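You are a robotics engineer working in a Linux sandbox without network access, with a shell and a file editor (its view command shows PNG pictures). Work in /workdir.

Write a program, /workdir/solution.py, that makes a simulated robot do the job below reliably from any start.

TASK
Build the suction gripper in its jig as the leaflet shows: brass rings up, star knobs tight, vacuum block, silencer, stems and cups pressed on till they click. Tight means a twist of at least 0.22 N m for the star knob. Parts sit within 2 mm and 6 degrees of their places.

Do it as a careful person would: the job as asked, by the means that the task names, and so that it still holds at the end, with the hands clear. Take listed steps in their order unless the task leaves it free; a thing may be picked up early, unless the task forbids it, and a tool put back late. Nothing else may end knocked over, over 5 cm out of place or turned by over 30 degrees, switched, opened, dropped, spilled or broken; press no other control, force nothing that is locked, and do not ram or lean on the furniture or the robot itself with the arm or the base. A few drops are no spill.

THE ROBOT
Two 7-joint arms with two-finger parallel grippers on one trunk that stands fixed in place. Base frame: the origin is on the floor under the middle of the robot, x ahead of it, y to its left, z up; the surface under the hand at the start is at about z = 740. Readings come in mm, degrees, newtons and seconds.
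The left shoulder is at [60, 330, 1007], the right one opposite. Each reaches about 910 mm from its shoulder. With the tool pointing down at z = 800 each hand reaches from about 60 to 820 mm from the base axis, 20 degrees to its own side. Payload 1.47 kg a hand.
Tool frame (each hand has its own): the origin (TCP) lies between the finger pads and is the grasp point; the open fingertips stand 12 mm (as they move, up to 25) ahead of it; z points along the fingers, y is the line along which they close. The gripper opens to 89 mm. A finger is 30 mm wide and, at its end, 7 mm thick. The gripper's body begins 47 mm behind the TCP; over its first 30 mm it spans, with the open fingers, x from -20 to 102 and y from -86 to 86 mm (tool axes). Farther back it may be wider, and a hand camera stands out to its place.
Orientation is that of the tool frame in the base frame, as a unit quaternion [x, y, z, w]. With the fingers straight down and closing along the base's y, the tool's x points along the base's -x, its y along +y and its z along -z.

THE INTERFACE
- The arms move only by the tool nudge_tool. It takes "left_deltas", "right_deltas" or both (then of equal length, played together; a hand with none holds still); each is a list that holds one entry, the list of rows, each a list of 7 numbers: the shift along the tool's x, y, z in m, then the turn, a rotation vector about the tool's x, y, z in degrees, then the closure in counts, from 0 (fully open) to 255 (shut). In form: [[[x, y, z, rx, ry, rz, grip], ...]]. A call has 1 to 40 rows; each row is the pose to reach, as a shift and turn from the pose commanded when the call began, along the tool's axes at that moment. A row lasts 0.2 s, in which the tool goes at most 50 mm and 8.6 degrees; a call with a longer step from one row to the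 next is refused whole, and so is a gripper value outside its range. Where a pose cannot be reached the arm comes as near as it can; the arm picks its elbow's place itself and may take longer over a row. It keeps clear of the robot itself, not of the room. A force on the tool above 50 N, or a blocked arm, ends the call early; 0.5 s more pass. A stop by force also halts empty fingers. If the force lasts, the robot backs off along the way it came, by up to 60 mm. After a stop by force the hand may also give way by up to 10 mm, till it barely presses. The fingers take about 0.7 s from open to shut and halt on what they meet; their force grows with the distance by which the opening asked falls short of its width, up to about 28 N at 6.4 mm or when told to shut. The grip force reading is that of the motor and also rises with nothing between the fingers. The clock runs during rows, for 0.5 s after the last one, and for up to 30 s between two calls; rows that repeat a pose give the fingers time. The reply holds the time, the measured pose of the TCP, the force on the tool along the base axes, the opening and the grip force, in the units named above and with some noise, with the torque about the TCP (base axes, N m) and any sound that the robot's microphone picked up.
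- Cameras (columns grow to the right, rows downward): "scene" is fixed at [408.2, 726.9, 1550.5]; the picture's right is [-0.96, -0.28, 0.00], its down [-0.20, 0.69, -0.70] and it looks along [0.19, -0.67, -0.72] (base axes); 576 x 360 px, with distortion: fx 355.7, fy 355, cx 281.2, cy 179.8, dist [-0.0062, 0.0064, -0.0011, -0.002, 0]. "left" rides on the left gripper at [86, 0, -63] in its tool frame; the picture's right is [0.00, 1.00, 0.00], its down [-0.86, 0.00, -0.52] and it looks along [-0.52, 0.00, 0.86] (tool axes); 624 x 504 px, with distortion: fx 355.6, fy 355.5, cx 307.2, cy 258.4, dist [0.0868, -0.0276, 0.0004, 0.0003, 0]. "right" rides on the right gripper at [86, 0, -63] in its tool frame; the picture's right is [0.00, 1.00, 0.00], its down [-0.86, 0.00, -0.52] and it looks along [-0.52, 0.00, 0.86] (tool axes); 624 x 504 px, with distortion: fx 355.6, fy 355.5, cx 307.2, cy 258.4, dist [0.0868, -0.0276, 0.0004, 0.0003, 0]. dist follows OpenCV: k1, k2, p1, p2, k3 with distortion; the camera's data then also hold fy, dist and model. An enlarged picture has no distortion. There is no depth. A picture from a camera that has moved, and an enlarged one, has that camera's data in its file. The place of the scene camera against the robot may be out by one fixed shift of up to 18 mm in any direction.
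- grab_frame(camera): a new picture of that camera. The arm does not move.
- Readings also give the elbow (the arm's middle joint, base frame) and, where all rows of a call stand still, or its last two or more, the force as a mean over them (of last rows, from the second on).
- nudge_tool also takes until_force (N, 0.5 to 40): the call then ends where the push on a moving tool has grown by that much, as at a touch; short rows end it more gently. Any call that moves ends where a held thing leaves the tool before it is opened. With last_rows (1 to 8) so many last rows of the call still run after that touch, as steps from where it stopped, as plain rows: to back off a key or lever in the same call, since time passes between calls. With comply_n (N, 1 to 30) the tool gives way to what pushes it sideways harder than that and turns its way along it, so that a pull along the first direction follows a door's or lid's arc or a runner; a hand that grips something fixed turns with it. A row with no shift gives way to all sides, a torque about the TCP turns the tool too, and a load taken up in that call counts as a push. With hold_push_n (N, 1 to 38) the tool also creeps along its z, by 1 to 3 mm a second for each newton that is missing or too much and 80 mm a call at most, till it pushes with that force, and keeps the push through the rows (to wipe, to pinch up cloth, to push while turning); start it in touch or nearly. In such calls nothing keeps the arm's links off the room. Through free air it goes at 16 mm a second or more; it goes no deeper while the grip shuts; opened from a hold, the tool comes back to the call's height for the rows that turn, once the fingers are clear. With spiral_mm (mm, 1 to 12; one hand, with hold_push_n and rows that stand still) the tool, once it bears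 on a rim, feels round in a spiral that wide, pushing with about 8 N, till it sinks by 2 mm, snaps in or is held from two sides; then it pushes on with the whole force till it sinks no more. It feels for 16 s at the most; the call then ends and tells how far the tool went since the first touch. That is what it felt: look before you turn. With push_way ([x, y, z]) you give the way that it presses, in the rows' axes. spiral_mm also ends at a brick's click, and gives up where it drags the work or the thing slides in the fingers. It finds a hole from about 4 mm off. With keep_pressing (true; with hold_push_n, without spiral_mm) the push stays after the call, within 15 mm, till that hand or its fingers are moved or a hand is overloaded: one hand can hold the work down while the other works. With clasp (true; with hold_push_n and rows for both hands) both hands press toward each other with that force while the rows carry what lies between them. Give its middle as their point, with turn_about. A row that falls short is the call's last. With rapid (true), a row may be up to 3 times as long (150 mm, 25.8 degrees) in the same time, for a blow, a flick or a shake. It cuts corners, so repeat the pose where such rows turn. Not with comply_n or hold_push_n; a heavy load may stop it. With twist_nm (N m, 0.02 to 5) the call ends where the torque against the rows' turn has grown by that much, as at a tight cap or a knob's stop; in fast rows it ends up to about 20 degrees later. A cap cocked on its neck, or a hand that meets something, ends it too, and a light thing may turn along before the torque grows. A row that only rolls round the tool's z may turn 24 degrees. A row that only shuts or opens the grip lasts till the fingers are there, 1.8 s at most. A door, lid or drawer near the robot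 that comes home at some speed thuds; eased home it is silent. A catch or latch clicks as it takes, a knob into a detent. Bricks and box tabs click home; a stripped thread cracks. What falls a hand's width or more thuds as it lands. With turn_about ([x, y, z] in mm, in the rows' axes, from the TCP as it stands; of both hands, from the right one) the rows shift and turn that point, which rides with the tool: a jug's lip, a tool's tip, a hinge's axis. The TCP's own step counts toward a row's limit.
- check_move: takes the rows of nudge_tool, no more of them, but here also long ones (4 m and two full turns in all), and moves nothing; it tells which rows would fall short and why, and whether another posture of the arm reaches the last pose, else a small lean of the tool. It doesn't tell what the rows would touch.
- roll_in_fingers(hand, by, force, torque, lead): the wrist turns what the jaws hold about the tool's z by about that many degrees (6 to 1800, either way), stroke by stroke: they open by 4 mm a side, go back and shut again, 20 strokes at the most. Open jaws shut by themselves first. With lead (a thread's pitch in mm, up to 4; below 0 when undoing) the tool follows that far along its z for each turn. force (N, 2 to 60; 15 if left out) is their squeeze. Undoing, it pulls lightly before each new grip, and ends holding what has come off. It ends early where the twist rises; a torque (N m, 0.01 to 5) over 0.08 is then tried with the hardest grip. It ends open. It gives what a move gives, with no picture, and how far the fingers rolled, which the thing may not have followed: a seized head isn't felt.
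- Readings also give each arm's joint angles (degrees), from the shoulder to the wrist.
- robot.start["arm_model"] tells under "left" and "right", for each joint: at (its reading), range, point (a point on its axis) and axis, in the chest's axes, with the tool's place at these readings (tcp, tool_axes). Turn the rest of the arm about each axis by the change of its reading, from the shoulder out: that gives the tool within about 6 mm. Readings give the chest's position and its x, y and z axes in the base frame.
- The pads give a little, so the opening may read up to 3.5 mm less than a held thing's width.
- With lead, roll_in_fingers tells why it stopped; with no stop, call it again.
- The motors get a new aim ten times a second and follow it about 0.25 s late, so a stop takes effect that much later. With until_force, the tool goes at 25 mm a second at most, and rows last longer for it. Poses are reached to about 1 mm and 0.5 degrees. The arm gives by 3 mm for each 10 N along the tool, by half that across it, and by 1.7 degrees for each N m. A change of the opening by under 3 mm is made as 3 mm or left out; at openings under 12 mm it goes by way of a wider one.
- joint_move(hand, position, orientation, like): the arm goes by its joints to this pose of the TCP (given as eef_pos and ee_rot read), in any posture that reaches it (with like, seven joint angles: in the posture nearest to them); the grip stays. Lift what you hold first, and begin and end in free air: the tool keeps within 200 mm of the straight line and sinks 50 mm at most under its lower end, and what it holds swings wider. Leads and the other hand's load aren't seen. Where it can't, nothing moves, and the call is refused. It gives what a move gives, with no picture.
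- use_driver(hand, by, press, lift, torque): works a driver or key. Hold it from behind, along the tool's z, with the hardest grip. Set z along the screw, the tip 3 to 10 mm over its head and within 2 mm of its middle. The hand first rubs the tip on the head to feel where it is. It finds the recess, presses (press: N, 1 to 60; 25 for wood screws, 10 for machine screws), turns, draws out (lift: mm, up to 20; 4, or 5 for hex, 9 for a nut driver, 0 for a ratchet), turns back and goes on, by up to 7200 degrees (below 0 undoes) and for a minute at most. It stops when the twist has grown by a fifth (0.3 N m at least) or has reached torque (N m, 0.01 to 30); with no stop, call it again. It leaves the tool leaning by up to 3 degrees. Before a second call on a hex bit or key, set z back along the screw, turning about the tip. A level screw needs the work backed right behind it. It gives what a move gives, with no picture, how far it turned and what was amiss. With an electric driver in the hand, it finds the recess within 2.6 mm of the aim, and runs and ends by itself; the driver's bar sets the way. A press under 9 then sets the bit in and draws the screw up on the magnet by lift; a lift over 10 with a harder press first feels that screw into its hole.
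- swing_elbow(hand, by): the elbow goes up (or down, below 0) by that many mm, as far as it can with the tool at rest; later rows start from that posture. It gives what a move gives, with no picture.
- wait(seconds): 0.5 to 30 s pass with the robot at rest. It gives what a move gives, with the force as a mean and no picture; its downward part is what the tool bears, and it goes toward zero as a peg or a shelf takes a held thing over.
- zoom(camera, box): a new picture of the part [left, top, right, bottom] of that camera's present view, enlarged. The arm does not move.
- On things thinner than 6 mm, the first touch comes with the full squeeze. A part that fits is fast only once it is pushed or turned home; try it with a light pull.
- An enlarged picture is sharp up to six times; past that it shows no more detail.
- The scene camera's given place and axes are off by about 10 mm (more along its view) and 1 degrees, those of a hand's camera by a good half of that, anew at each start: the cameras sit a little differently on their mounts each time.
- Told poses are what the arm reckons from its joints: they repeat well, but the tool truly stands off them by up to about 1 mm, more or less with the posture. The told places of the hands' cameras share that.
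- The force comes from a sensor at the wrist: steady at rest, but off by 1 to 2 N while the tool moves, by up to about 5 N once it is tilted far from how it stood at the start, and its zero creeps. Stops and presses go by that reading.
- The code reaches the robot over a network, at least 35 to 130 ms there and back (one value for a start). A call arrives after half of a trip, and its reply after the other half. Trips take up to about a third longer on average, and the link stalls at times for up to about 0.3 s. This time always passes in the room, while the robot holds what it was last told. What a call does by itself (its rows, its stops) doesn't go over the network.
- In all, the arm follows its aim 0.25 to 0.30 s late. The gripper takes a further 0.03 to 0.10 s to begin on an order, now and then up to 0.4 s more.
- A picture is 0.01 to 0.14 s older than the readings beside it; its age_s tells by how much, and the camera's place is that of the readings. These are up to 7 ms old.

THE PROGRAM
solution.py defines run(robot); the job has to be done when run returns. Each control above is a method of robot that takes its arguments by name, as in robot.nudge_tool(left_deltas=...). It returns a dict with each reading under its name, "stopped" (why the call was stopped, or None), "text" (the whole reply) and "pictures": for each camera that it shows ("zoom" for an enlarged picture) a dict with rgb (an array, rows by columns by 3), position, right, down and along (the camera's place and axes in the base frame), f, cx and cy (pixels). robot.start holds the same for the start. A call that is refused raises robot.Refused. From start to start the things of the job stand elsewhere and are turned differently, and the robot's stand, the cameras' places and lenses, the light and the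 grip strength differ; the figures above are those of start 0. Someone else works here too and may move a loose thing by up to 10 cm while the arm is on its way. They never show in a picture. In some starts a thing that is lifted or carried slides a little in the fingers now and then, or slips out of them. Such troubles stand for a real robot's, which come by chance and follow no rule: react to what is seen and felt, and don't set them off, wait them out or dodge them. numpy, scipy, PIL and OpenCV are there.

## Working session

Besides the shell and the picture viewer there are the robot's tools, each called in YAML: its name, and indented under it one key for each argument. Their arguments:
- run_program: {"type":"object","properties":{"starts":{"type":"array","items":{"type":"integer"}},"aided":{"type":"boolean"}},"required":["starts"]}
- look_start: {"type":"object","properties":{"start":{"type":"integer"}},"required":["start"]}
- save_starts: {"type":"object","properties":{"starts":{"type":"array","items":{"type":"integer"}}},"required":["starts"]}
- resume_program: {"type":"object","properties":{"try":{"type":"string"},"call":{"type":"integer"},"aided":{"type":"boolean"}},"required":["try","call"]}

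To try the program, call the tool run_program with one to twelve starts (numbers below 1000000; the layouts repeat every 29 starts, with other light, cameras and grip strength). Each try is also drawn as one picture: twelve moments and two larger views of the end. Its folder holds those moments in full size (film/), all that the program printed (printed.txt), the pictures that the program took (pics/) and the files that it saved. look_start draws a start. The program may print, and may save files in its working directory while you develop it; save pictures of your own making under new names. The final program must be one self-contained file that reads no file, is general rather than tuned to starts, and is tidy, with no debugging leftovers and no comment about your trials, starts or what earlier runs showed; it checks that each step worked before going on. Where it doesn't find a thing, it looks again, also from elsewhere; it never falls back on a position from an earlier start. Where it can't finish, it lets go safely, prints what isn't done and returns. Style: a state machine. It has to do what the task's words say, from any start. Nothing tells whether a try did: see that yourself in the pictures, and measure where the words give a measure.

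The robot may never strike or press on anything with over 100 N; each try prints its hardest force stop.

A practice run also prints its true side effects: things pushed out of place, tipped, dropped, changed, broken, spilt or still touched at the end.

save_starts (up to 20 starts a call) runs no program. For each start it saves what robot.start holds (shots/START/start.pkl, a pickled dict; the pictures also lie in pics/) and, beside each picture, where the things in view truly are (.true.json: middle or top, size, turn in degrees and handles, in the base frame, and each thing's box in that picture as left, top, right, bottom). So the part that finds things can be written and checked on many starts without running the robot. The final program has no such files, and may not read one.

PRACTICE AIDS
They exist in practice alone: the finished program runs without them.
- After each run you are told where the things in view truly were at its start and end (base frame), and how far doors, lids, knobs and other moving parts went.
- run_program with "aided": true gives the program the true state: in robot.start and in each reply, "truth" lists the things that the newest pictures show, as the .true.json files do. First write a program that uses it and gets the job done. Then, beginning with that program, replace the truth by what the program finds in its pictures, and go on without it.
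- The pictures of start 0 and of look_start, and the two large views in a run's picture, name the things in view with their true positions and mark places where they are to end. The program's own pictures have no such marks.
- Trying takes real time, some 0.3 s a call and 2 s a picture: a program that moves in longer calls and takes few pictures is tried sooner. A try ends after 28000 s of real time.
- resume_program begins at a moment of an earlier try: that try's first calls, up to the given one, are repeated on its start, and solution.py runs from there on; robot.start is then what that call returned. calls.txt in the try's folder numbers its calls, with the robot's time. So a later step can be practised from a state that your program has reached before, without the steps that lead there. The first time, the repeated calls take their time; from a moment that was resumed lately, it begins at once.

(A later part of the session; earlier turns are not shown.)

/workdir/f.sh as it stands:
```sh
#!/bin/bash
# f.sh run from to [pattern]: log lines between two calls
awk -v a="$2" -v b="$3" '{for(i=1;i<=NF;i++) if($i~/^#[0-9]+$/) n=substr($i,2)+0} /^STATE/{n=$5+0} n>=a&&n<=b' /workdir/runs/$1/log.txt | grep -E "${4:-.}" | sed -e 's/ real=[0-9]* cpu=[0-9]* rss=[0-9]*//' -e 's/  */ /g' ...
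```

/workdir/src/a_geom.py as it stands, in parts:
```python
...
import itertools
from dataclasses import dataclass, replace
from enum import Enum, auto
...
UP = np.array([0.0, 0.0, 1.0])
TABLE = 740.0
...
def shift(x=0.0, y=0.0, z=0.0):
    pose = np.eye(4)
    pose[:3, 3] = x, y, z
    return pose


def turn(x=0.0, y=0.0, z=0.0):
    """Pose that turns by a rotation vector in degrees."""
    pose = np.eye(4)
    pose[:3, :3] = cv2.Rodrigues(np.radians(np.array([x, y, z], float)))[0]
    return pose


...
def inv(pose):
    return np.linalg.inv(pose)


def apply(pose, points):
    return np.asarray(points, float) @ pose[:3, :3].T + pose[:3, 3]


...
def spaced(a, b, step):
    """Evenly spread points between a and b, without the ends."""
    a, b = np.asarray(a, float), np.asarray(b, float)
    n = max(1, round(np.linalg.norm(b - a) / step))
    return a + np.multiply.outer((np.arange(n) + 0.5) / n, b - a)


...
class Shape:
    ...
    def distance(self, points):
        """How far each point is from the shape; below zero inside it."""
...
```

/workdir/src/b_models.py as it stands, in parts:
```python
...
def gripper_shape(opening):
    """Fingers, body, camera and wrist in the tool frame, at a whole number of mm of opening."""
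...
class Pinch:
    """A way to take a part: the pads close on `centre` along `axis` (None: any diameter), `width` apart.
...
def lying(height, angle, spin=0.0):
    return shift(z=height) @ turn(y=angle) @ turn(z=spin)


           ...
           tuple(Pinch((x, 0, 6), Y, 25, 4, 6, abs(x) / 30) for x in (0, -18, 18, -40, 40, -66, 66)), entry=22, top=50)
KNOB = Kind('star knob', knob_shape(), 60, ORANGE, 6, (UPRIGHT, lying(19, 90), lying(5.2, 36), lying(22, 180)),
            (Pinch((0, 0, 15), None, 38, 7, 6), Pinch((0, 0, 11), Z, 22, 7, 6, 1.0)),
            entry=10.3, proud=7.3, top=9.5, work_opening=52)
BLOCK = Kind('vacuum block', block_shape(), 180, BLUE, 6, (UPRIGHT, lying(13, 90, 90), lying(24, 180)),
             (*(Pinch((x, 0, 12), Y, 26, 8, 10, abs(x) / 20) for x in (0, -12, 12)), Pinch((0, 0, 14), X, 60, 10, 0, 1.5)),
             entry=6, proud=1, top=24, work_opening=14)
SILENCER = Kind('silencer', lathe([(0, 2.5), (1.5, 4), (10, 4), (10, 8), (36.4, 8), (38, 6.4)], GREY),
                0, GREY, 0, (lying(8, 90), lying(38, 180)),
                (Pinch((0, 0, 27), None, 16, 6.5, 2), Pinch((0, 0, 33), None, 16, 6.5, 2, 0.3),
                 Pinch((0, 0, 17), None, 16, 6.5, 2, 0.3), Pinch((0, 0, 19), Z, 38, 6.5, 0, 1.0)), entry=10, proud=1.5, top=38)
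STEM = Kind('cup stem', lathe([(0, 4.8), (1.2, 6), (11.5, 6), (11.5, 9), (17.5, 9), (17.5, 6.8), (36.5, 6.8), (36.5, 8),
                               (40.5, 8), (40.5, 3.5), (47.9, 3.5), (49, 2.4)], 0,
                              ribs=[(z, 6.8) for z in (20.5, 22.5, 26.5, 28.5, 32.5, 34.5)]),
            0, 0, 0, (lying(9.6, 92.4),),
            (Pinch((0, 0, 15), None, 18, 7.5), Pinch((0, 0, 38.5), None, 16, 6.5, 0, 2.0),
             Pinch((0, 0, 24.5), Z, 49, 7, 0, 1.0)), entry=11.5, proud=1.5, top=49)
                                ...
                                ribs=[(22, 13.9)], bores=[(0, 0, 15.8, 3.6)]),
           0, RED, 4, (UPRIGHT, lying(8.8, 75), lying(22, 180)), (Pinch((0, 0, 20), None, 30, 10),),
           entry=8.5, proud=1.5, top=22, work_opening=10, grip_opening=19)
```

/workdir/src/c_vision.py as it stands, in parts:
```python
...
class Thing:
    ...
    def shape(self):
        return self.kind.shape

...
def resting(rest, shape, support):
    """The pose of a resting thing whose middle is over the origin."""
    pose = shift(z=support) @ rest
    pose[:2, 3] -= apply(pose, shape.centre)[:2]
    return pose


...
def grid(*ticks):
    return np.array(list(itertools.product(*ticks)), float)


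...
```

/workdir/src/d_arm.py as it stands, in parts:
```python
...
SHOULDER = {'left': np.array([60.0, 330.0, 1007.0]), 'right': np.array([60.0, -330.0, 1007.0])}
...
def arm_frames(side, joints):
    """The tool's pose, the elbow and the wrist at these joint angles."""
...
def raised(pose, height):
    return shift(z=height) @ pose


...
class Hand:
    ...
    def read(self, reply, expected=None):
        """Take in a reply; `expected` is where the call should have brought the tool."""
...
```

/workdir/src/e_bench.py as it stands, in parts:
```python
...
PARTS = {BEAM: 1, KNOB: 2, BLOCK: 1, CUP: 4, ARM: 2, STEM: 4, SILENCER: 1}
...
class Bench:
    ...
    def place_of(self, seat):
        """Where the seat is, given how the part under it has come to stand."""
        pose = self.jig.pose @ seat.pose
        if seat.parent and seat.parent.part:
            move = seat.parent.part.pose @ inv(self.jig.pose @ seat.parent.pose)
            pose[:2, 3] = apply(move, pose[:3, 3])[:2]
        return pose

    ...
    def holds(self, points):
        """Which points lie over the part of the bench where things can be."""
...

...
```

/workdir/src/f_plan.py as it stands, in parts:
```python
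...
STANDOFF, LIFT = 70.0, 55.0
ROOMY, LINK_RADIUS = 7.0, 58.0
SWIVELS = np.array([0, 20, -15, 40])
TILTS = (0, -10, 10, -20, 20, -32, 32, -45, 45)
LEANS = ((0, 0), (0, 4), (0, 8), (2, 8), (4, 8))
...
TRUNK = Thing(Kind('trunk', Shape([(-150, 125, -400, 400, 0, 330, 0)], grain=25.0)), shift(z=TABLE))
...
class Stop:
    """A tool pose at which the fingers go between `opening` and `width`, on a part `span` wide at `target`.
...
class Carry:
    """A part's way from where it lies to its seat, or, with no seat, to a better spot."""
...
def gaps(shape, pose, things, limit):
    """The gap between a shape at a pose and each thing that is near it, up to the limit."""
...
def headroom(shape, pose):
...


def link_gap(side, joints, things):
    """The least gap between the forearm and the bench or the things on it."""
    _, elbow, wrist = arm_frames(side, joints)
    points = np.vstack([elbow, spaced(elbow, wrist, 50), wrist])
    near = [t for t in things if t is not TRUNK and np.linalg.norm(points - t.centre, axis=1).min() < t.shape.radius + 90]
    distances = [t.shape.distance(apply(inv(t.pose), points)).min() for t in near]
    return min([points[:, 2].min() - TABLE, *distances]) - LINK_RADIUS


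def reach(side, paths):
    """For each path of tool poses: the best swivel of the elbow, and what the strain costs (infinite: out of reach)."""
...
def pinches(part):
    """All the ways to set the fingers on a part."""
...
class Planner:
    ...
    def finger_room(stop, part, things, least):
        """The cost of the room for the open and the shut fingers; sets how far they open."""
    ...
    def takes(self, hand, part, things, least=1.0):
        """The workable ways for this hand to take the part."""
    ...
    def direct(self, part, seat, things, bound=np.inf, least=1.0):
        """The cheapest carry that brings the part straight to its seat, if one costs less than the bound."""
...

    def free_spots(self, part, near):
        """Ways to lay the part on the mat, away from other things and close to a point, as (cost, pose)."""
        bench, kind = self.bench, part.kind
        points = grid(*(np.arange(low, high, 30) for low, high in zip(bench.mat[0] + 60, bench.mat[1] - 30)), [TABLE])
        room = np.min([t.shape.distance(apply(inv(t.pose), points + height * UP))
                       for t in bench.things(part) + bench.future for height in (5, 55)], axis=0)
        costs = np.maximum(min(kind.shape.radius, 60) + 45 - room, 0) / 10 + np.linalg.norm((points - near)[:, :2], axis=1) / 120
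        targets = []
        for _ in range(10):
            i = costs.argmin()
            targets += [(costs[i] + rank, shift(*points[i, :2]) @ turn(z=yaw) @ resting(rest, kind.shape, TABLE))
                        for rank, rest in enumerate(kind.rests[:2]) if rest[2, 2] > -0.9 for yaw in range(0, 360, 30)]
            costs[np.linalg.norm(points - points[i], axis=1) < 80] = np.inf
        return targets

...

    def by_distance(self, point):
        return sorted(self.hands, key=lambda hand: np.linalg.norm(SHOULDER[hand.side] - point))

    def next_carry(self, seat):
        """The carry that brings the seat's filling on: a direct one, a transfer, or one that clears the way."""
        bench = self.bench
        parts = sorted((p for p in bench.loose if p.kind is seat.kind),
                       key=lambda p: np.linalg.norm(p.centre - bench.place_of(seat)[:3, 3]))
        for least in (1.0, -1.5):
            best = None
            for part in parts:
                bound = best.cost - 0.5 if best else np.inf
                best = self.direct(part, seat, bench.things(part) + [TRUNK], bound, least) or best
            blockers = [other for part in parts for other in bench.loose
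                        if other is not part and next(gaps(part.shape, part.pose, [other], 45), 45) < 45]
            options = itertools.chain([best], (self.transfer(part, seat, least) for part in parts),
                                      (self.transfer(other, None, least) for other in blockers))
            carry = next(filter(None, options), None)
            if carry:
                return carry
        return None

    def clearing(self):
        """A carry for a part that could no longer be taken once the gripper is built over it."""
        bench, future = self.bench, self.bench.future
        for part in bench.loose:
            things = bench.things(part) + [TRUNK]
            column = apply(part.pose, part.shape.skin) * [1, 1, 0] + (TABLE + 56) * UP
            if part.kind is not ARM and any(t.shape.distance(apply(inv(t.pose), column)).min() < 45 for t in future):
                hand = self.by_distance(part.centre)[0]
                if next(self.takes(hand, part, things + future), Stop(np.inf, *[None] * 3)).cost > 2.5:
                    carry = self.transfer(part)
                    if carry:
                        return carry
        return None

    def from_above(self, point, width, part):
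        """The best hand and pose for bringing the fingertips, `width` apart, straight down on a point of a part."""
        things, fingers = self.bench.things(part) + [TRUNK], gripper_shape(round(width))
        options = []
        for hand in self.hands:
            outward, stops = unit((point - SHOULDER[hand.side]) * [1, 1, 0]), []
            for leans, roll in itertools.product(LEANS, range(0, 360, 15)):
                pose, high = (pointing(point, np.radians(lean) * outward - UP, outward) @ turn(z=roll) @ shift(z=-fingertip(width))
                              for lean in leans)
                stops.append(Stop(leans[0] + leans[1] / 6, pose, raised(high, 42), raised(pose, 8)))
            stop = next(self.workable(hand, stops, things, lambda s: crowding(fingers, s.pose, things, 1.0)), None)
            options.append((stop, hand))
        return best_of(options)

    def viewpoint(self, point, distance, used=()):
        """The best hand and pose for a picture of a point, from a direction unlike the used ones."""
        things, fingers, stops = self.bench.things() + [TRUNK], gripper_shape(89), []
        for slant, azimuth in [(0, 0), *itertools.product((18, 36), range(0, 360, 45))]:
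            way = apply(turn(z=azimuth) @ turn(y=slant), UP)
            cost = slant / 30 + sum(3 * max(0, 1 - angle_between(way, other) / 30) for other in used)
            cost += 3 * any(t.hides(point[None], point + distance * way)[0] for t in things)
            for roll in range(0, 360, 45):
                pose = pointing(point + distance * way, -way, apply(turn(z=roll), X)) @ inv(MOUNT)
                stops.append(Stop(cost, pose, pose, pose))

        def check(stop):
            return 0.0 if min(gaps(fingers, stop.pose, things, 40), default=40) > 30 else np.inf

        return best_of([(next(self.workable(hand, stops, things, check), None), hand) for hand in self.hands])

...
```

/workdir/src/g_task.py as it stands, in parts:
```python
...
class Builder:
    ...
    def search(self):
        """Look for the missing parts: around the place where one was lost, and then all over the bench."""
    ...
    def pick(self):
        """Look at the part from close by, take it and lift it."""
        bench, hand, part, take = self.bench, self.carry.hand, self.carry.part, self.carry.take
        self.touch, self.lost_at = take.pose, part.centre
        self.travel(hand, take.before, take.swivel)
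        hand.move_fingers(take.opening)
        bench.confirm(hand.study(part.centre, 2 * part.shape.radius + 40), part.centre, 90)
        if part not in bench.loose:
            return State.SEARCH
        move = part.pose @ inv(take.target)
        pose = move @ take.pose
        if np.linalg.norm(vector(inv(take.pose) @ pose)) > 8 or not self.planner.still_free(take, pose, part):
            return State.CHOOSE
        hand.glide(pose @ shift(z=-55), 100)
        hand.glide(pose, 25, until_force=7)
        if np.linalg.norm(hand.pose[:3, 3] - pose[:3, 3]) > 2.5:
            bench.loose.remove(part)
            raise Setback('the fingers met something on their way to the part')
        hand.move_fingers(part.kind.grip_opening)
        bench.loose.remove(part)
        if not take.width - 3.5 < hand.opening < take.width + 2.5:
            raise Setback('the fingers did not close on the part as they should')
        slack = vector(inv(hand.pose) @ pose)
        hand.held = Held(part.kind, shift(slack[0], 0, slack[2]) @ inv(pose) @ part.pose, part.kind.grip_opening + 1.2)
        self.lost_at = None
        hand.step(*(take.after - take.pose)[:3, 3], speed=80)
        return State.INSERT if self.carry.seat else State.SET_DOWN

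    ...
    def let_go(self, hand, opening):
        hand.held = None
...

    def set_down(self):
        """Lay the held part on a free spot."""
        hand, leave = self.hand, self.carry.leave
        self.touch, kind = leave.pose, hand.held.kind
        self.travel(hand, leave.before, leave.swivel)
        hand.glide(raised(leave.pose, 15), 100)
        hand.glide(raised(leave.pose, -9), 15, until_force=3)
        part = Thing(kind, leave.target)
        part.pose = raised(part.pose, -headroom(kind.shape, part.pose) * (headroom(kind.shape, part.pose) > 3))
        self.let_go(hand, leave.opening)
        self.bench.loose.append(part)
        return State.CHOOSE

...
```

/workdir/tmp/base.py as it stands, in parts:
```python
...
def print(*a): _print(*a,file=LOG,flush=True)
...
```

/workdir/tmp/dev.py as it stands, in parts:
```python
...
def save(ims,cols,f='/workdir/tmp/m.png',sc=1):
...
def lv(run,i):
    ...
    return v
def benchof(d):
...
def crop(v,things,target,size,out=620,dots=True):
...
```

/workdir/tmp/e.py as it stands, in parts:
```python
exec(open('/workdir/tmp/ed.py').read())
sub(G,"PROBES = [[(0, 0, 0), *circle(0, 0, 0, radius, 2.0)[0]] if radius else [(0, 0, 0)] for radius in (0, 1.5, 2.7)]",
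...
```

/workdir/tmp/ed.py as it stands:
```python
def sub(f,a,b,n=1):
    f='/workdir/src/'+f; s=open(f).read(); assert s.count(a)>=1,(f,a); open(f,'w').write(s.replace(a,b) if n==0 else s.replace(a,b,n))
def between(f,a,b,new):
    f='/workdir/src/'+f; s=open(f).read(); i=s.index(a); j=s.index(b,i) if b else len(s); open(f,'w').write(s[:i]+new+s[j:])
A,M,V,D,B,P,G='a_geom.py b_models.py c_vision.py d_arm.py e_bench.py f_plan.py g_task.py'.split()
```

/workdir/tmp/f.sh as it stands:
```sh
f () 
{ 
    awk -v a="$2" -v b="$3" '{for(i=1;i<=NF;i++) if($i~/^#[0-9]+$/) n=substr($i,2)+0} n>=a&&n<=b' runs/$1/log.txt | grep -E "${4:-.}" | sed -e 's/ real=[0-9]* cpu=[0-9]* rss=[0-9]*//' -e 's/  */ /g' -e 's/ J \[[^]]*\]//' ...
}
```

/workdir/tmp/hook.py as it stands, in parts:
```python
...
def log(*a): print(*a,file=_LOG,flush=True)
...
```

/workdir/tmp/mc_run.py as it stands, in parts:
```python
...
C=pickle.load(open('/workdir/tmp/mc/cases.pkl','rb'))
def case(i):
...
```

```bash
cd /workdir && cp -r src old/src_029 && cat > tmp/e1.py <<'E'
exec(open('/workdir/tmp/ed.py').read())
between(P,'    def free_spots(','    def by_distance(','''    def free_spots(self, part, things, near):
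        """Ways to lay the part on the mat, or just over it, away from other things and close to a point, as (cost, pose)."""
        bench, kind = self.bench, part.kind
        points = grid(*(np.arange(low, high, 30) for low, high in zip(bench.mat[0] + 60, bench.mat[1] - 30)), [TABLE])
        room = np.min([t.shape.distance(apply(inv(t.pose), points + height * UP))
                       for t in things + bench.future for height in (5, 55)], axis=0)
        costs = np.maximum(min(kind.shape.radius, 60) + 45 - room, 0) / 10 + np.linalg.norm((points - near)[:, :2], axis=1) / 120
        targets = []
        for _ in range(10):
            i = costs.argmin()
            for (rank, rest), drop in itertools.product(enumerate(kind.rests), (0, 6)):
                yaws = range(0, 360, 30) if kind.keyed or abs(rest[2, 2]) < 0.9 else [0]
                pose = resting(rest, kind.shape, TABLE + drop)
                targets += [(costs[i] + rank + drop / 2, shift(*points[i, :2]) @ turn(z=yaw) @ pose) for yaw in yaws]
            costs[np.linalg.norm(points - points[i], axis=1) < 80] = np.inf
        return targets

    def transfer(self, part, things, seat=None, least=1.0, further=False):
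        """A carry that lays the part on a free spot; given a seat, one from where it gets there, by a further one if need be."""
        targets = self.free_spots(part, things, self.bench.place_of(seat)[:3, 3] if seat else part.centre)
        targets = [(cost, pose) for cost, pose in targets if pose[2, 2] > -0.9 or further or seat is None]
        useless, styles = [], Counter()
        for hand in self.by_distance(part.centre):
            for take in self.takes(hand, part, things, least):
                style = hand, take.span, round(take.pose[:3, 2] @ part.pose[:3, 2], 1)
                styles[style] += 1
                leaves = self.leaves(hand, part.kind, take, targets, things, False) if styles[style] <= 3 else ()
                for leave in itertools.islice(leaves, 60):
                    moved = landed(part.kind, leave.target)
                    mark = np.r_[moved.centre, 50 * moved.pose[2, 2]]
                    if any(np.linalg.norm(mark - other) < 10 for other in useless):
                        continue
                    if seat is None or (self.transfer(moved, things, seat) if further else self.direct(moved, seat, things)):
                        return Carry(hand, part, take, leave)
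                    useless.append(mark)
                if len(useless) >= 6:
                    return None
        return None

    def unloading(self, hand):
        """A carry that lays down the part that the hand holds."""
        part, things = Thing(hand.held.kind, hand.pose @ hand.held.offset), self.obstacles()
        take = Stop(0.0, hand.pose, hand.pose, hand.pose, hand.opening, hand.opening + 4, part.pose)
        leaves = self.leaves(hand, part.kind, take, self.free_spots(part, things, part.centre), things, False)
        return next((Carry(hand, part, take, leave) for leave in leaves), None)

    def obstacles(self, *without):
        return self.bench.things(*without) + [TRUNK]

''')
between(P,'        for least in (1.0, -1.5):','    def clearing(','''        blockers = [other for part in parts for other in bench.loose
                    if other is not part and next(gaps(part.shape, part.pose, [other], 45), 45) < 45]
        for least in (1.0, -1.5):
            best = None
            for part in parts:
                best = self.direct(part, seat, self.obstacles(part), best.cost - 0.5 if best else np.inf, least) or best
            transfers = (self.transfer(part, self.obstacles(part), seat, least, further)
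                         for further in (False, True) for part in parts)
            clearings = (self.transfer(other, self.obstacles(other), None, least) for other in blockers)
            carry = next(filter(None, itertools.chain([best], transfers, clearings)), None)
            if carry:
                return carry
        return None

''')
sub(P,"things = bench.things(part) + [TRUNK]\n            column","things = self.obstacles(part)\n            column")
sub(P,"carry = self.transfer(part)\n","carry = self.transfer(part, things)\n")
sub(P,"self.bench.things(part) + [TRUNK], gripper","self.obstacles(part), gripper")
sub(P,"self.bench.things() + [TRUNK], gripper","self.obstacles(), gripper")
sub(P,"def link_gap(",'''def landed(kind, pose):
    """A part as it lies once it is let go at a pose."""
    return Thing(kind, raised(pose, -headroom(kind.shape, pose)))


def link_gap(''')
sub(P,"TILTS = (0, -10, 10, -20, 20, -32, 32, -45, 45)","TILTS = (0, -10, 10, -20, 20, -32, 32, -45, 45, -55, 55)")
sub(A,"from dataclasses","from collections import Counter\nfrom dataclasses")
sub(G,'''        part = Thing(kind, leave.target)
        part.pose = raised(part.pose, -headroom(kind.shape, part.pose) * (headroom(kind.shape, part.pose) > 3))
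        self.let_go(hand, leave.opening)
        self.bench.loose.append(part)
''','''        self.let_go(hand, leave.opening)
        self.bench.loose.append(landed(kind, leave.target))
''')
E
python3 tmp/e1.py && cat > tmp/b3.py <<'E'
import sys; I=eval(sys.argv[1]); sys.argv=sys.argv[:1]
exec(open('/workdir/tmp/mc_run.py').read())
for k in PARTS: print(k.name,[round(headroom(k.shape,resting(r,k.shape,TABLE)),1) for r in k.rests])
for i in I:
    B,H,P,seat=case(i); part=B.loose[-1]; things=P.obstacles(part)
    S=list(pinches(part)); print(i,C[i][1],C[i][2],'pinches',len(S))
    for s in S[:30:6]:
        shut=gripper_shape(round(s.width)); print('  head %.1f'%headroom(shut,s.pose),[round(next(gaps(gripper_shape(round(s.span+k)),s.pose,[part],7),7),1) for k in (12,6)],P.finger_room(s,part,things,1.0),reach('right',np.array([(s.before,s.pose,s.after)])))
E
python3 tmp/b3.py '[114,129]'
```

```text
main beam [np.float64(0.0)]
star knob [np.float64(0.0), np.float64(0.1), np.float64(-0.0), np.float64(0.6)]
vacuum block [np.float64(0.1), np.float64(0.0), np.float64(0.1)]
suction cup [np.float64(0.0), np.float64(-0.2), np.float64(0.0)]
cross arm [np.float64(0.3)]
cup stem [np.float64(-0.1)]
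silencer [np.float64(0.0), np.float64(0.0)]
114 suction cup 1 pinches 78
  head 1.5 [np.float64(6.1), np.float64(3.1)] inf (array([-15]), array([0.15]))
  head 1.5 [np.float64(6.1), np.float64(3.1)] inf (array([0]), array([0.]))
  head 1.5 [np.float64(6.1), np.float64(3.1)] inf (array([0]), array([1.59]))
  head 1.5 [np.float64(6.1), np.float64(3.1)] inf (array([0]), array([0.09]))
  head 1.5 [np.float64(6.1), np.float64(3.1)] inf (array([0]), array([inf]))
129 suction cup 1 pinches 78
  head 1.5 [np.float64(6.1), np.float64(3.1)] inf (array([0]), array([0.]))
  head 1.5 [np.float64(6.1), np.float64(3.1)] inf (array([0]), array([0.]))
  head 1.5 [np.float64(6.1), np.float64(3.1)] inf (array([0]), array([0.]))
  head 1.5 [np.float64(6.1), np.float64(3.1)] inf (array([0]), array([0.]))
  head 1.5 [np.float64(6.1), np.float64(3.1)] inf (array([0]), array([0.]))
```

```bash
cd /workdir && cat > tmp/b4.py <<'E'
import glob,re,numpy as np,os
for d in sorted(glob.glob('/workdir/runs/02[2469]*')):
    L=open(d+'/log.txt').read().split('\n'); n=0; out=[]
    for l in L:
        if l.startswith('STATE pick'): n+=1; k=re.search(r'(\w+) [lr] at',l).group(1)
        if l.startswith('SETBACK Dropped'): out.append(f'{n}:{k}:DROP')
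        if l.startswith('  HELD'):
            s=np.linalg.norm([float(x) for x in re.search(r'shift \[([^]]*)\]',l).group(1).split()])
            if s>2.5: out.append(f'{n}:{k}:{s:.0f}')
    print(d[-11:],' '.join(out))
E
python3 tmp/b4.py | awk 'NF>1'
```

```text
/022_start3 1:beam:4 5:knob:DROP
/022_start4 11:stem:DROP 18:cup:5
/022_start5 6:knob:DROP
/022_start7 3:arm:DROP 4:arm:4
024_start11 2:arm:3 7:knob:7 11:stem:DROP 12:stem:5
026_start11 1:beam:5 3:arm:DROP 4:arm:5
026_start12 2:arm:DROP 4:arm:DROP
026_start18 4:arm:3 8:silencer:DROP 13:stem:DROP 15:stem:DROP
029_start23 1:beam:7 4:silencer:DROP
029_start24 7:block:DROP
029_start27 10:stem:3
029_start28 1:beam:DROP 3:arm:3 9:stem:DROP
```

```bash
cd /workdir && cat > tmp/e1.py <<'E'
exec(open('/workdir/tmp/ed.py').read())
sub(M,"lying(22, 180)), (Pinch((0, 0, 20), None, 30, 10),),\n","lying(22, 180)),\n           (Pinch((0, 0, 20), None, 30, 10), Pinch((0, 0, 12), None, 30, 9, 0, 1.5)),\n")
sub(M,"Pinch((0, 0, 14), X, 60, 10, 0, 1.5)),\n","Pinch((0, 0, 14), X, 60, 10, 0, 1.5),\n              Pinch((0, 0, 12), Z, 24, 8, 10, 1.0)), ")
sub(M,"1.0)),              entry=6","1.0)), entry=6")
E
python3 tmp/e1.py; grep -n -A3 '^BLOCK' src/b_models.py; (OMP_NUM_THREADS=1 python3 tmp/mc_run.py 'range(0,105)' > tmp/mc/a0.txt 2>&1 & OMP_NUM_THREADS=1 python3 tmp/mc_run.py 'range(105,210)' > tmp/mc/a1.txt 2>&1; wait); cat tmp/mc/a?.txt | awk '{k=$2" "$3; s[k]=s[k]" "$4} END{for(k in s) print k":"s[k]}' | sort;  cat tmp/mc/a?.txt | grep -E 'FAIL|LOOP|Error'
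```

```text
174:BLOCK = Kind('vacuum block', block_shape(), 180, BLUE, 6, (UPRIGHT, lying(13, 90, 90), lying(24, 180)),
175-             (*(Pinch((x, 0, 12), Y, 26, 8, 10, abs(x) / 20) for x in (0, -12, 12)), Pinch((0, 0, 14), X, 60, 10, 0, 1.5),
176-              Pinch((0, 0, 12), Z, 24, 8, 10, 1.0)), entry=6, proud=1, top=24, work_opening=14)
177-SILENCER = Kind('silencer', lathe([(0, 2.5), (1.5, 4), (10, 4), (10, 8), (36.4, 8), (38, 6.4)], GREY),
Still running in the background as job /tmp/bash_jobs.1000/a77ad6ca5089 (pid 4187).
```

```bash
cd /workdir && ./f.sh 029_start23 65 73 | head -14; ./f.sh 029_start23 405 427 'STATE|drive|REFUSED|SETB|set_down|let_go|move_f|pick|CONF' | head -50; ./f.sh 029_start27 424 431 | head -12
```

```text
STATE choose t=107.5 call 65 
STATE pick t=107.5 call 65 silencer r at [ 528. -151. 748.] q 0.76 tilt 10 w 16/22 sw 0 cost 4.7 least 1.0 -> SPOT [ 592. -244. 748.] tilt 10 op 28 sw 0 cost 0.9
 115.4 #66 l drive [ 338.8 560.1 1051.9] err [-0.2 0.1 0.3] F [0.2 0.9 0.5] op 0.0 
 117.8 #67 r drive [ 553.3 -167.5 837.2] err [ 0.4 0.4 -0.4] F [0.1 0.3 0.2] op 88.9 
 119.4 #68 r move_fingers [ 553.1 -167.8 837.8] err [0.1 0. 0.3] F [-0.5 0.2 0.4] op 21.7 
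 view 36 right 
 view 37 right zoom
 CONFIRM suction cup q 0.64 moved 1.0 | suction cup q 0.56 moved 1.4 | silencer q 0.80 moved 1.2 
 121.3 #71 r pick [ 552.4 -166.3 823. ] err [0.3 0. 0.1] F [-0.1 0.2 0.6] op 21.7 
 124.5 #72 r pick [ 544.9 -161.5 771.8] err [ 0.6 -0.6 3.1] F [-0.8 -1.1 6.1] op 22.0 
SETBACK Setback('the fingers met something on their way to the part')
STATE recover t=124.5 call 72 Setback('the fingers met something on their way to the part')
 126.1 #73 r move_fingers [ 544.8 -161. 771.7] err [-0.1 0.5 -0.1] F [0.5 1.8 0.2] op 33.1 
 948.1 #405 l pick [ 309.4 -316.1 821.9] err [-0.8 -0.1 0.3] F [0.1 0.4 0.4] op 17.5 
STATE insert t=948.1 call 405 
 REFUSED joint_move it found no way there; nothing moved
 REFUSED joint_move it found no way there; nothing moved
 949.8 #408 l drive [ 321.2 -232.6 797.8] err [0. 0.3 0.3] F [0. 0.3 0.8] op 17.5 
 REFUSED joint_move it found no way there; nothing moved
 951.0 #410 l drive [ 334. -194.8 802. ] err [ 0. -0.2 1. ] F [0.5 1. 0.3] op 17.5 
 REFUSED joint_move it found no way there; nothing moved
SETBACK Setback('the arm did not get through')
STATE recover t=951.0 call 411 Setback('the arm did not get through')
STATE set_down t=952.7 call 412 
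 954.3 #413 l drive [ 334.8 -197.8 822.3] err [-0.2 0.2 0.4] F [-0.1 0.2 0.5] op 17.5 
 955.8 #414 l set_down [ 334.9 -197.9 781.6] err [-0.1 0.1 -0.3] F [0.1 0.5 0.4] op 17.5 
 957.8 #415 l set_down [ 335.3 -198.3 767. ] err [ 0.3 -0.3 9.1] F [0.1 0.3 1. ] op 17.5: TOUCH
 959.0 #416 l move_fingers [ 334.7 -198. 767. ] err [-0.6 0.3 0. ] F [0.2 0.6 0.3] op 33.1 
 960.5 #417 l let_go [ 335.6 -198.3 822.2] err [ 0.4 -0.1 0.2] F [0. 0.6 0.6] op 33.1 
STATE choose t=960.5 call 417 
STATE pick t=960.5 call 417 cup stem r at [ 332. -198. 749.] q 0.00 tilt 0 w 18/30 sw 20 cost 1.1 least 1.0 -> seat [401. -87. 792.] tilt 92 op 30 sw -15 cost 1.5
 965.7 #418 l drive [ 338.8 560.4 1051.8] err [-0.2 0.4 0.2] F [0. 1.3 1.2] op 33.1 
 968.9 #419 r drive [ 334.4 -197.9 835.9] err [-0.2 0.1 -0.6] F [ 0. 0.7 -0.1] op 0.0 
 970.3 #420 r move_fingers [ 334.5 -198.1 835.9] err [-0. -0.2 -0.5] F [-0.1 0.6 -0.1] op 30.0 
 CONFIRM cup stem q 0.74 moved 2.0 
 972.4 #423 r pick [ 332.6 -197.8 821.1] err [ 0.1 0.2 -0.3] F [0. 0.6 0.2] op 30.0 
 975.4 #424 r pick [ 332.3 -198.7 766.3] err [-0.2 -0.7 -0.1] F [-0.3 0.7 0.3] op 30.0 
 976.8 #425 r move_fingers [ 332.3 -198.7 766.4] err [-0.2 -0.5 0. ] F [-0.2 0.5 0.4] op 0.0 
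SETBACK Setback('the fingers did not close on the part as they should')
STATE recover t=976.8 call 425 Setback('the fingers did not close on the part as they should')
 978.0 #426 r move_fingers [ 332.3 -198.6 766.4] err [-0.1 -0.3 0. ] F [-0.2 0.8 0.5] op 12.2 
STATE search t=979.6 call 427 
STATE choose t=936.3 call 424 
STATE pick t=936.3 call 424 cup stem r at [ 605. -307. 749.] q 0.65 tilt 0 w 18/30 sw 0 cost 3.1 least -1.5 -> SPOT [358. 12. 750.] tilt 0 op 30 sw 0 cost 0.8
 944.2 #425 r drive [ 613. -287.3 836.9] err [ 0. -0.5 0.4] F [-0.1 -0.3 -0.7] op 0.0 
 945.6 #426 r move_fingers [ 613. -287.2 836.8] err [ 0. -0.3 0.2] F [ 0. -0.2 -0.6] op 30.0 
 view 111 right 
 view 112 right zoom
 CONFIRM suction cup q 0.64 moved 1.8 | suction cup q 0.64 moved 2.0 | cup stem q 0.78 moved 1.3 
 948.0 #429 r pick [ 613.6 -285.6 821. ] err [ 0. 0. -0.4] F [-0.2 -0.3 -0.4] op 30.0 
 951.2 #430 r pick [ 614.2 -285.4 770.2] err [0.6 0.2 3.8] F [-0.3 -0.4 0.3] op 30.0: TOUCH
SETBACK Setback('the fingers met something on their way to the part')
STATE recover t=951.2 call 430 Setback('the fingers met something on their way to the part')
 952.4 #431 r move_fingers [ 615. -285.4 770.5] err [0.8 0. 0.3] F [ 2.3 -0.1 -0.5] op 42.0 
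```

```bash
cd /workdir && grep -E '#(405|408|410) |STATE pick.*call 39[0-9]' runs/029_start23/log.txt | cut -c1-260; grep -B3 -A1 -m12 REFUSED runs/029_start23/log.txt | tail -14 | cut -c1-200; grep -h REFUSED runs/02[2-9]*/log.txt | sort | uniq -c; grep -c REFUSED runs/02[2-9]*/log.txt | grep -v ':0'; ls runs/029_start23 | grep -v pkl
```

```text
STATE pick t=933.7 call 397 real=1510 cpu=126 rss=388 cup stem l at [ 307. -315.  749.] q 0.66 tilt 0 w 18/30 sw 0 cost 1.0 least 1.0 -> seat [401. -87. 792.] tilt 92 op 30 sw 0 cost 1.3
    948.1 #405 l pick [ 309.4 -316.1  821.9] err [-0.8 -0.1  0.3] F [0.1 0.4 0.4] op 17.5 J [68 55  2 58 -1 67 22] 
    949.8 #408 l drive [ 321.2 -232.6  797.8] err [0.  0.3 0.3] F [0.  0.3 0.8] op 17.5 J [ 71  54   1  63 -18  79  50] 
    951.0 #410 l drive [ 334.  -194.8  802. ] err [ 0.  -0.2  1. ] F [0.5 1.  0.3] op 17.5 J [ 73  54   0  65 -26  86  64] 
    REFUSED joint_move it found no way there; nothing moved
    1007.5 #443 l drive [ 182.9 -153.5  827.6] err [-0.2  0.4  0.6] F [ 0.5  1.3 -1.2] op 17.5 J [ 21  34  32 125  74  60 113] 
--
    1071.7 #487 r pick [ 640.1 -333.5  821.3] err [-0.8 -0.  -0.2] F [0.2 0.6 0.1] op 17.5 J [  2  30  -2 100   2  49 100] 
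STATE insert t=1071.7 call 487 real=1692 cpu=143 rss=388 
    1073.1 #488 r drive [ 639.7 -332.9  891.4] err [-0.  -0.4  0.1] F [0.2 0.8 0. ] op 17.5 J [  2  25  -3  97   2  58 101] 
    REFUSED joint_move it found no way there; nothing moved
    1074.8 #490 r drive [ 533.  -121.8  859.3] err [-0.4 -0.2  0. ] F [ 0.7  0.6 -0.6] op 17.5 J [ 40  38  -1  87 -34  88 118] 
    REFUSED joint_move it found no way there; nothing moved
    1076.0 #492 r drive [481.6 -22.1 895.9] err [ 0.  -1.1 -0.4] F [ 0.7  0.5 -0.7] op 17.5 J [ 60  44  -2  82 -51 102 125] 
    REFUSED joint_move it found no way there; nothing moved
    1077.9 #494 r drive [443.8  36.4 924.8] err [ 1.1 -0.8  0.9] F [ 0.7  0.6 -0.6] op 17.5 J [ 69  48   0  80 -60 110 129] 
    REFUSED joint_move it found no way there; nothing moved
SETBACK Setback('the arm did not get through')
     76     REFUSED joint_move it found no way there; nothing moved
runs/022_start0/log.txt:3
runs/022_start19/log.txt:3
runs/022_start2/log.txt:1
runs/022_start3/log.txt:1
runs/022_start4/log.txt:2
runs/022_start5/log.txt:1
runs/022_start7/log.txt:2
runs/024_start11/log.txt:1
runs/024_start12/log.txt:4
runs/024_start16/log.txt:3
runs/024_start17/log.txt:2
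runs/024_start6/log.txt:1
runs/024_start8/log.txt:3
runs/024_start9/log.txt:1
runs/026_start11/log.txt:2
runs/026_start12/log.txt:3
runs/026_start18/log.txt:2
runs/026_start20/log.txt:7
runs/026_start21/log.txt:3
runs/026_start22/log.txt:7
runs/026_start9/log.txt:2
runs/029_start23/log.txt:10
runs/029_start25/log.txt:4
runs/029_start26/log.txt:1
runs/029_start27/log.txt:1
runs/029_start28/log.txt:3
runs/029_start41/log.txt:3
calls.txt
film
film.png
log.txt
pics
printed.txt
solution.py
```

```bash
cd /workdir && cat > tmp/b5.py <<'E'
exec(open('/workdir/tmp/dev.py').read())
ims=[]
for run,i,kind in (('029_start23',37,SILENCER),('029_start27',112,STEM)):
    v=lv(run,i); B=benchof(v.r['bench']); p=min((t for t in B.loose if t.kind is kind),key=lambda t:np.linalg.norm(t.centre-v.tool[:3,3]))
    w=lv(run,i-1); ims+=[crop(w,B.things(),p.centre,170,out=600)]
save(ims,2)
E
python3 tmp/b5.py
```

```text
(no output)
```

View /workdir/tmp/m.png

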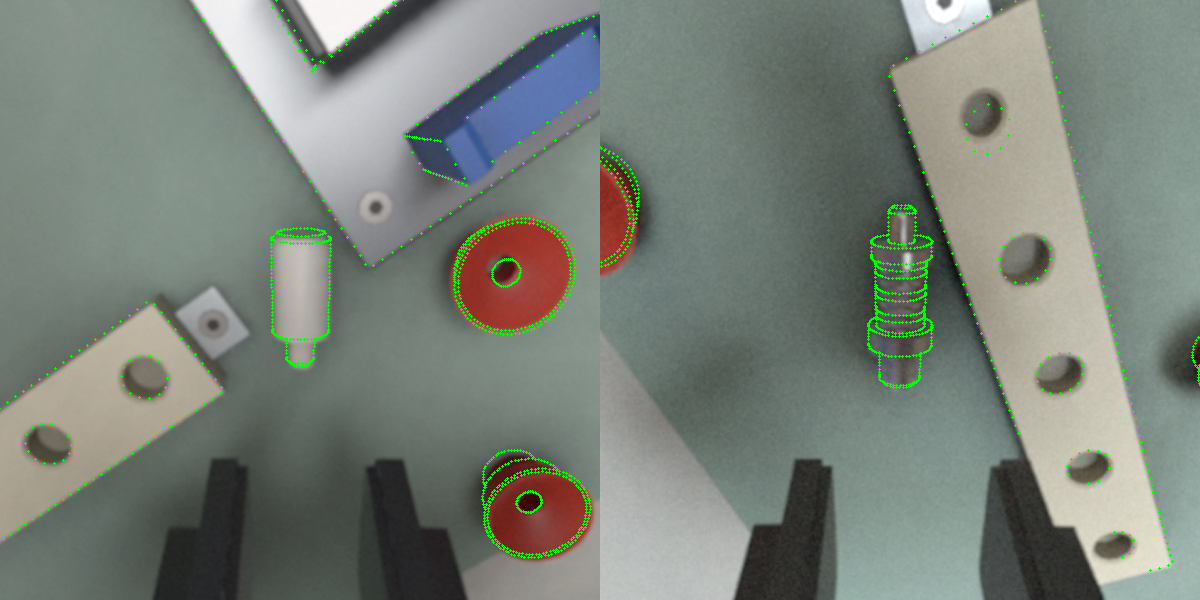

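```bash
cd /workdir && cat > tmp/b6.py <<'E'
exec(open('/workdir/tmp/dev.py').read())
import re
def seg(P,a,b):
    t=np.clip((P-a)@(b-a)/((b-a)@(b-a)),0,1); return np.linalg.norm(P-a-t[:,None]*(b-a),axis=1).min()
def feats(side,J):
    T,e,w=arm_frames(side,J); cam=apply(T,[(100,0,-90),(100,0,-130),(108,0,-90)]); o=SHOULDER['left' if side=='right' else 'right']
    G=np.vstack([apply(T,gripper_shape(20).skin)]); L=spaced(e,w,20)
    return dict(cam=seg(cam,e,w),wrist_other=seg(np.vstack([L,w]),o-300*UP,o+300*UP),grip_other=seg(G,o-300*UP,o+300*UP),grip_own=seg(G,SHOULDER[side]-300*UP,SHOULDER[side]),wx=w[0],wz=w[2],gx=G[:,0].min()),T,e,w
rows=[]
for f in glob.glob('/workdir/runs/02[2-9]*/log.txt'):
    for l in open(f):
        m=re.search(r'#\d+ (.) drive .* J \[([^]]*)\]',l)
        if m: rows.append((f[-19:-8],'left' if m.group(1)=='l' else 'right',np.array(m.group(2).split(),float)))
F=[feats(s,J)[0] for _,s,J in rows]
for k in F[0]: print(k,np.sort([f[k] for f in F])[[0,1,3,10,30]].round())
for s,J in (('right',[78,51,1,77,-70,118,135]),('left',[80,51,-2,78,-69,115,134])):
    f,T,e,w=feats(s,np.array(J,float)); print({k:round(v) for k,v in f.items()},T[:3,3],T[:3,2],e,w)
for k in ('wrist_other','wx'):
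  for i in np.argsort([f[k] for f in F])[:5]: print(k,rows[i],feats(*rows[i][1:])[3])
E
python3 tmp/b6.py; grep -m1 -E '#(66|418) ' runs/029_start23/log.txt | cut -c1-200
```

```text
cam [113. 114. 118. 119. 122.]
wrist_other [182. 182. 185. 206. 235.]
grip_other [134. 135. 138. 150. 180.]
grip_own [199. 199. 216. 223. 223.]
wx [157. 158. 159. 160. 161.]
wz [917. 921. 921. 926. 935.]
gx [139. 141. 141. 144. 144.]
{'cam': 130, 'wrist_other': 147, 'grip_other': 103, 'grip_own': 485, 'wx': 174, 'wz': 1001, 'gx': 149} [388.93 100.12 959.28] [ 0.7  -0.71  0.04] [ 113.31  -74.77 1150.6 ] [ 173.94  237.02 1000.84]
{'cam': 132, 'wrist_other': 148, 'grip_other': 103, 'grip_own': 489, 'wx': 173, 'wz': 995, 'gx': 146} [ 391.5  -104.12  952.97] [0.73 0.69 0.04] [ 107.08   73.56 1150.62] [ 172.71 -234.55  995.45]
wrist_other ('/022_start2', 'right', array([ 78.,  44.,  -1.,  92., -66., 113., 141.])) [178.   191.79 988.8 ]
wrist_other ('/022_start2', 'right', array([ 77.,  50.,   0.,  90., -65., 112., 145.])) [180.96 193.94 942.57]
wrist_other ('/026_start9', 'right', array([ 75.,  62.,  -1.,  70., -71., 112., 135.])) [218.49 238.05 926.66]
wrist_other ('/022_start2', 'right', array([ 77.,  42.,   0.,  93., -67., 114., 140.])) [ 179.69  188.42 1002.23]
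wrist_other ('/026_start9', 'right', array([ 76.,  55.,  -3.,  73., -71., 113., 132.])) [220.27 235.48 982.66]
wx ('/022_start5', 'right', array([-33., -60.,  -2., 157.,  19.,  57., -41.])) [ 157.27 -403.89 1234.01]
wx ('024_start17', 'left', array([-34., -57.,  -1., 145.,  18.,  66., -39.])) [ 158.44  402.98 1299.98]
wx ('/024_start8', 'right', array([-32., -60.,  -2., 157.,  19.,  57., -40.])) [ 158.54 -402.18 1234.01]
wx ('/022_start0', 'left', array([-36., -60.,   0., 157.,  21.,  58., -43.])) [ 158.62  401.65 1234.15]
wx ('022_start19', 'left', array([-36., -60.,   0., 157.,  21.,  58., -43.])) [ 158.62  401.65 1234.15]
    115.4 #66 l drive [ 338.8  560.1 1051.9] err [-0.2  0.1  0.3] F [0.2 0.9 0.5] op 0.0 J [-50 -40  -2 146  28  57 -64] 
```

```bash
cd /workdir && cat > tmp/b7.py <<'E'
import glob,re,numpy as np
for d in sorted(glob.glob('/workdir/runs/02[2469]*')):
    L=open(d+'/log.txt').read().split('\n'); on=False; out=[]
    for i,l in enumerate(L):
        if l.startswith('STATE pick'):
            on='silencer' in l and 'seat' in l
            if on: out=[re.search(r'silencer (.)',l).group(1),re.search(r'-> seat \[([^]]*)\] tilt (\d+)',l).group(0)[8:]]
        if on and l.startswith('  HELD'): out.append(re.sub(r'\s+',' ',l[16:].replace('shift','s').replace('turn','t').replace('truth d','d')))
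        if on and l.startswith('  SINK'):
            out.append('X' if 'False' in l else 'ok'+l.split()[4])
            if 'True' in l: print(d[-7:],' '.join(out)[:215]); on=False
E
python3 tmp/b7.py | tail -22; ./f.sh 029_start41 255 300 'sinks_in|SINK|HELD|DRIFT|bear' | sed -n 1,24p | cut -c1-130
```

```text
_start5 r [570.  51. 806.] tilt 90 s [-0.1 0. -0.7] t [-0. 1. -0.1] q 0.91 d [ 0.8 -0.1 0.6] tilt 0 X s [ 0.3 -0.1 -0.1] t [-0. 0.1 0. ] q 0.87 d [ 0.8 -1.3 0.6] tilt 1 ok0.8
_start7 r [570.  -1. 806.] tilt 90 s [ 0.4 0.2 -0.8] t [ 0. 0.1 -0.2] q 0.92 d [0.9 0.4 0.1] tilt 0 X s [ 0.2 0.1 -0. ] t [ 0. 0.4 -0.1] q 0.91 d [ 0.7 0.4 -1.2] tilt 1 X X X X ok0.2
start11 r [521. -49. 806.] tilt 90 s [ 0.5 0.3 -0.4] t [-0. 0.5 -0.3] q 0.93 d [-0.9 -0.7 1.7] tilt 0 ok0.5
start12 r [620. 100. 806.] tilt 90 s [ 0.1 -0.1 -1.3] t [0. 1. 0.2] q 0.91 d [ 1.6 -0.7 1.2] tilt 1 ok-0.1
start16 r [ 520. -102.  806.] tilt 90 s [ 0. 0.2 -0.8] t [ 0. 0.7 -0.1] q 0.91 d [2.5 0.1 2.5] tilt 0 ok-0.3
start17 l [470. -51. 806.] tilt 80 s [ 0. -0. -0.6] t [-0. -0.2 -0.2] q 0.92 d [-1.1 0.1 -0. ] tilt 0 ok-0.2
_start6 r [569. -51. 806.] tilt 90 s [ 0.4 -0. -0.3] t [ 0. 0.8 -0.1] q 0.98 d [ 1.3 -0. 0.1] tilt 0 X s [ 0.1 0.1 -0.1] t [-0. -0. -0.] q 0.92 d [ 0.8 -0.6 -0. ] tilt 1 ok0.8
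_start8 l [569. -49. 806.] tilt 90 s [ 0.7 0.2 -0.6] t [ 0. 0.3 -0.1] q 0.90 d [-1.6 -0.8 -1.9] tilt 0 X s [ 0.2 0. -0.3] t [ 0. 0.2 -0.1] q 0.90 d [-0.3 -1.3 -2.6] tilt 1 ok0.9
_start9 r [520.  -2. 806.] tilt 90 s [ 0.1 -0.1 -0.3] t [0. 0.5 1.2] q 0.90 d [0.7 0.8 2. ] tilt 2 ok-0.1
start11 r [520. -47. 806.] tilt 80 s [-0.6 0.1 -0.1] t [-0. -0.2 0.1] q 0.89 d [-0.9 -1.2 -1. ] tilt 0 ok-0.3
start12 r [620. 100. 806.] tilt 90 s [ 0.7 0. -0.9] t [0. 0.8 0.1] q 0.88 d [ 2.1 -0.6 0.9] tilt 0 X s [ 0.4 -0.1 -0.3] t [-0. -0.1 -0. ] q 0.89 d [ 2. -0.9 0.6] tilt 1 X X X X ok1.2
start18 r [569.  -1. 806.] tilt 90 s [ 0.2 0.4 -1. ] t [0. 0.9 0. ] q 0.96 d [2.1 1. 1. ] tilt 1 ok-0.0
start20 r [470. -50. 806.] tilt 90 s [ 0.4 -0.1 -0.3] t [-0. 0.6 -0.1] q 0.96 d [ 0. -0.4 1.2] tilt 0 X s [ 0.1 0. -0.1] t [0. 0.1 0. ] q 0.96 d [ 0.2 -1.1 0.2] tilt 1 X X X X ok1.3
start21 l [570. -50. 806.] tilt 90 s [ 0.7 -0.1 -0.4] t [-0. 0.3 -0.1] q 0.85 d [-1.1 -1.5 -1. ] tilt 0 ok-0.3
start22 r [520.  49. 806.] tilt 90 s [ 0.5 0.2 -1.1] t [ 0. 0.2 -0.1] q 0.89 d [ 0.2 -0.1 0.7] tilt 0 X s [ 0.3 0. -0.3] t [0. 0.1 0. ] q 0.91 d [1. 0.6 0.4] tilt 0 X X X X ok1.3
_start9 r [519.  -1. 806.] tilt 90 s [0.3 0.4 0.4] t [0. 0.6 1. ] q 0.92 d [1.1 1.7 0.6] tilt 2 X s [ 0. -0. -0.1] t [ 0. -0.2 0.1] q 0.90 d [1.1 1.4 0.4] tilt 1 X X X X ok0.8
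start23 r [471.  -2. 806.] tilt 90 s [ 0.3 0.5 -1.3] t [ 0. 0.6 -0. ] q 0.90  ok0.8
start25 r [570. -50. 806.] tilt 90 s [ 0.3 0.5 -0.5] t [ 0. 0.2 -0.2] q 0.88  X s [ 0.3 0. -0.1] t [0. 0.1 0. ] q 0.90  X X X X X X ok0.3
start26 r [570. -51. 806.] tilt 90 s [ 0.2 0.2 -1.2] t [ 0. 0.5 -0.1] q 0.88  ok0.0
start27 r [519.  -1. 806.] tilt 90 s [-0. -0.3 -0.4] t [-0. 0.7 0. ] q 0.95  X s [ 0.2 -0. -0.1] t [-0. 0.1 -0. ] q 0.96  X X X X X ok0.3
start28 r [570.  49. 806.] tilt 90 s [ 0.8 -0.1 -0.7] t [-0. 0.8 -0. ] q 0.96  ok0.4
start41 r [620. 100. 806.] tilt 90 s [ 0.1 0. -1. ] t [ 0. 0.8 -0. ] q 0.91  X s [ 0.2 -0.1 -0.2] t [-0. -0. -0.] q 0.92  X X X X X ok1.1
 694.1 #255 r sinks_in [602.6 99.8 847.3] err [ 0.3 -1.3 -0.3] F [-0.8 -1.4 0.8] op 16.0 
 SINK silencer False [ 0.3 -1.3]
 695.1 #256 r sinks_in [601.4 100.8 847.3] err [ 0.1 0.1 -0.3] F [-1. -1.4 0.6] op 16.0 
 696.7 #257 r sinks_in [601.8 100.4 843.2] err [ 0.5 -0.3 8.6] F [-0.5 -1.2 1.2] op 16.0: TOUCH
 697.8 #258 r sinks_in [601.4 101. 847.9] err [0.1 0.3 0.3] F [-1. -1.4 0.3] op 16.0 
 SINK silencer False [0.1 0.3]
 698.8 #259 r sinks_in [600.6 99.6 847.8] err [-0.3 -0.1 0.2] F [-0.8 -1.4 0.5] op 16.0 
 700.9 #260 r sinks_in [601.3 99.8 837.2] err [0.4 0.1 2.6] F [-0.5 -0.9 1.9] op 16.0: TOUCH
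 SINK silencer True h 1.1 [0.4 0.1]
 DRIFT [1.26, -0.1, 0.71, -0.57, 0.21, -0.31] q 0.69 beam [-0.1 0.4 0. 0. 0. 0.2]
 718.7 #270 l bear_down [622.2 99.5 869.1] err [ 0.3 -0.2 1.7] F [-1. 0.7 3.9] op 0.0 
 719.9 #271 l bear_down [622.2 99.6 869. ] err [ 0.8 -0.4 3. ] F [-1.5 0.6 6.1] op 0.0 
 721.1 #272 l bear_down [622. 99.8 869. ] err [ 0.4 -0.1 1.8] F [-0.9 0.3 7.3] op 0.0 
 722.4 #273 l bear_down [622.4 99.6 868.9] err [ 1.2 -0.4 3. ] F [-0.7 0.1 9.4] op 0.0 
 723.6 #274 l bear_down [622.1 99.6 868.9] err [ 0.2 -0.2 1.8] F [-0.5 0.6 11.8] op 0.0 
 724.8 #275 l bear_down [622.1 99.9 868.8] err [ 0.6 -0.1 3.1] F [-0.9 0.2 14.1] op 0.0 
 726.0 #276 l bear_down [622.1 99.6 868.8] err [ 0.5 -0.4 1.8] F [-0.7 0.7 15.4] op 0.0 
 727.3 #277 l bear_down [622.1 99.5 868.8] err [ 0.8 -0.7 3.1] F [-0.3 0.5 17.7] op 0.0 
 728.5 #278 l bear_down [622.3 99.4 868.7] err [ 0.6 -0.4 1.7] F [-0.7 0.9 20.2] op 0.0 
 729.8 #279 l bear_down [622.1 99.7 868.5] err [ 0.7 -0.4 2.9] F [-0.9 0.4 22.6] op 0.0 
 731.0 #280 l bear_down [622. 99.9 868.5] err [ 0.4 -0. 1.8] F [-0.4 0.1 23.6] op 0.0 
 732.2 #281 l bear_down [622.2 99.9 868.5] err [ 0.9 -0.2 3.1] F [-1.5 0.4 26.3] op 0.0 
 733.5 #282 l bear_down [621.7 100. 867.6] err [ 0.1 -0.1 0.9] F [-1.5 0.3 27.7] op 0.0 heard: snap
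 736.7 #283 l bear_down [621.7 100. 868.6] err [ -5.7 2.8 -21.7] F [-0.6 0.1 0.8] op 0.0 
```

```bash
cd /workdir && cat > tmp/e1.py <<'E'
exec(open('/workdir/tmp/ed.py').read())
sub(P,'''    """The least gap between the forearm and the bench or the things on it."""''','''    """The least gap between the forearm and the bench, the things on it or the other arm's shoulder."""''')
sub(P,'''    return min([points[:, 2].min() - TABLE, *distances]) - LINK_RADIUS''','''    shoulder = np.hypot(*(wrist - SHOULDER[side] * [1, -1, 1])[:2]) - SHOULDER_RADIUS
    return min([points[:, 2].min() - TABLE, shoulder, *distances]) - LINK_RADIUS''')
sub(P,"ROOMY, LINK_RADIUS = 7.0, 58.0","ROOMY, LINK_RADIUS, SHOULDER_RADIUS = 7.0, 58.0, 122.0")
sub(G,"pose[:3, 3]) > 2.5:\n            bench.loose.remove","pose[:3, 3]) > 4.5:\n            bench.loose.remove")
E
python3 tmp/e1.py; cat tmp/mc/a?.txt | wc -l
```

```text
24
```

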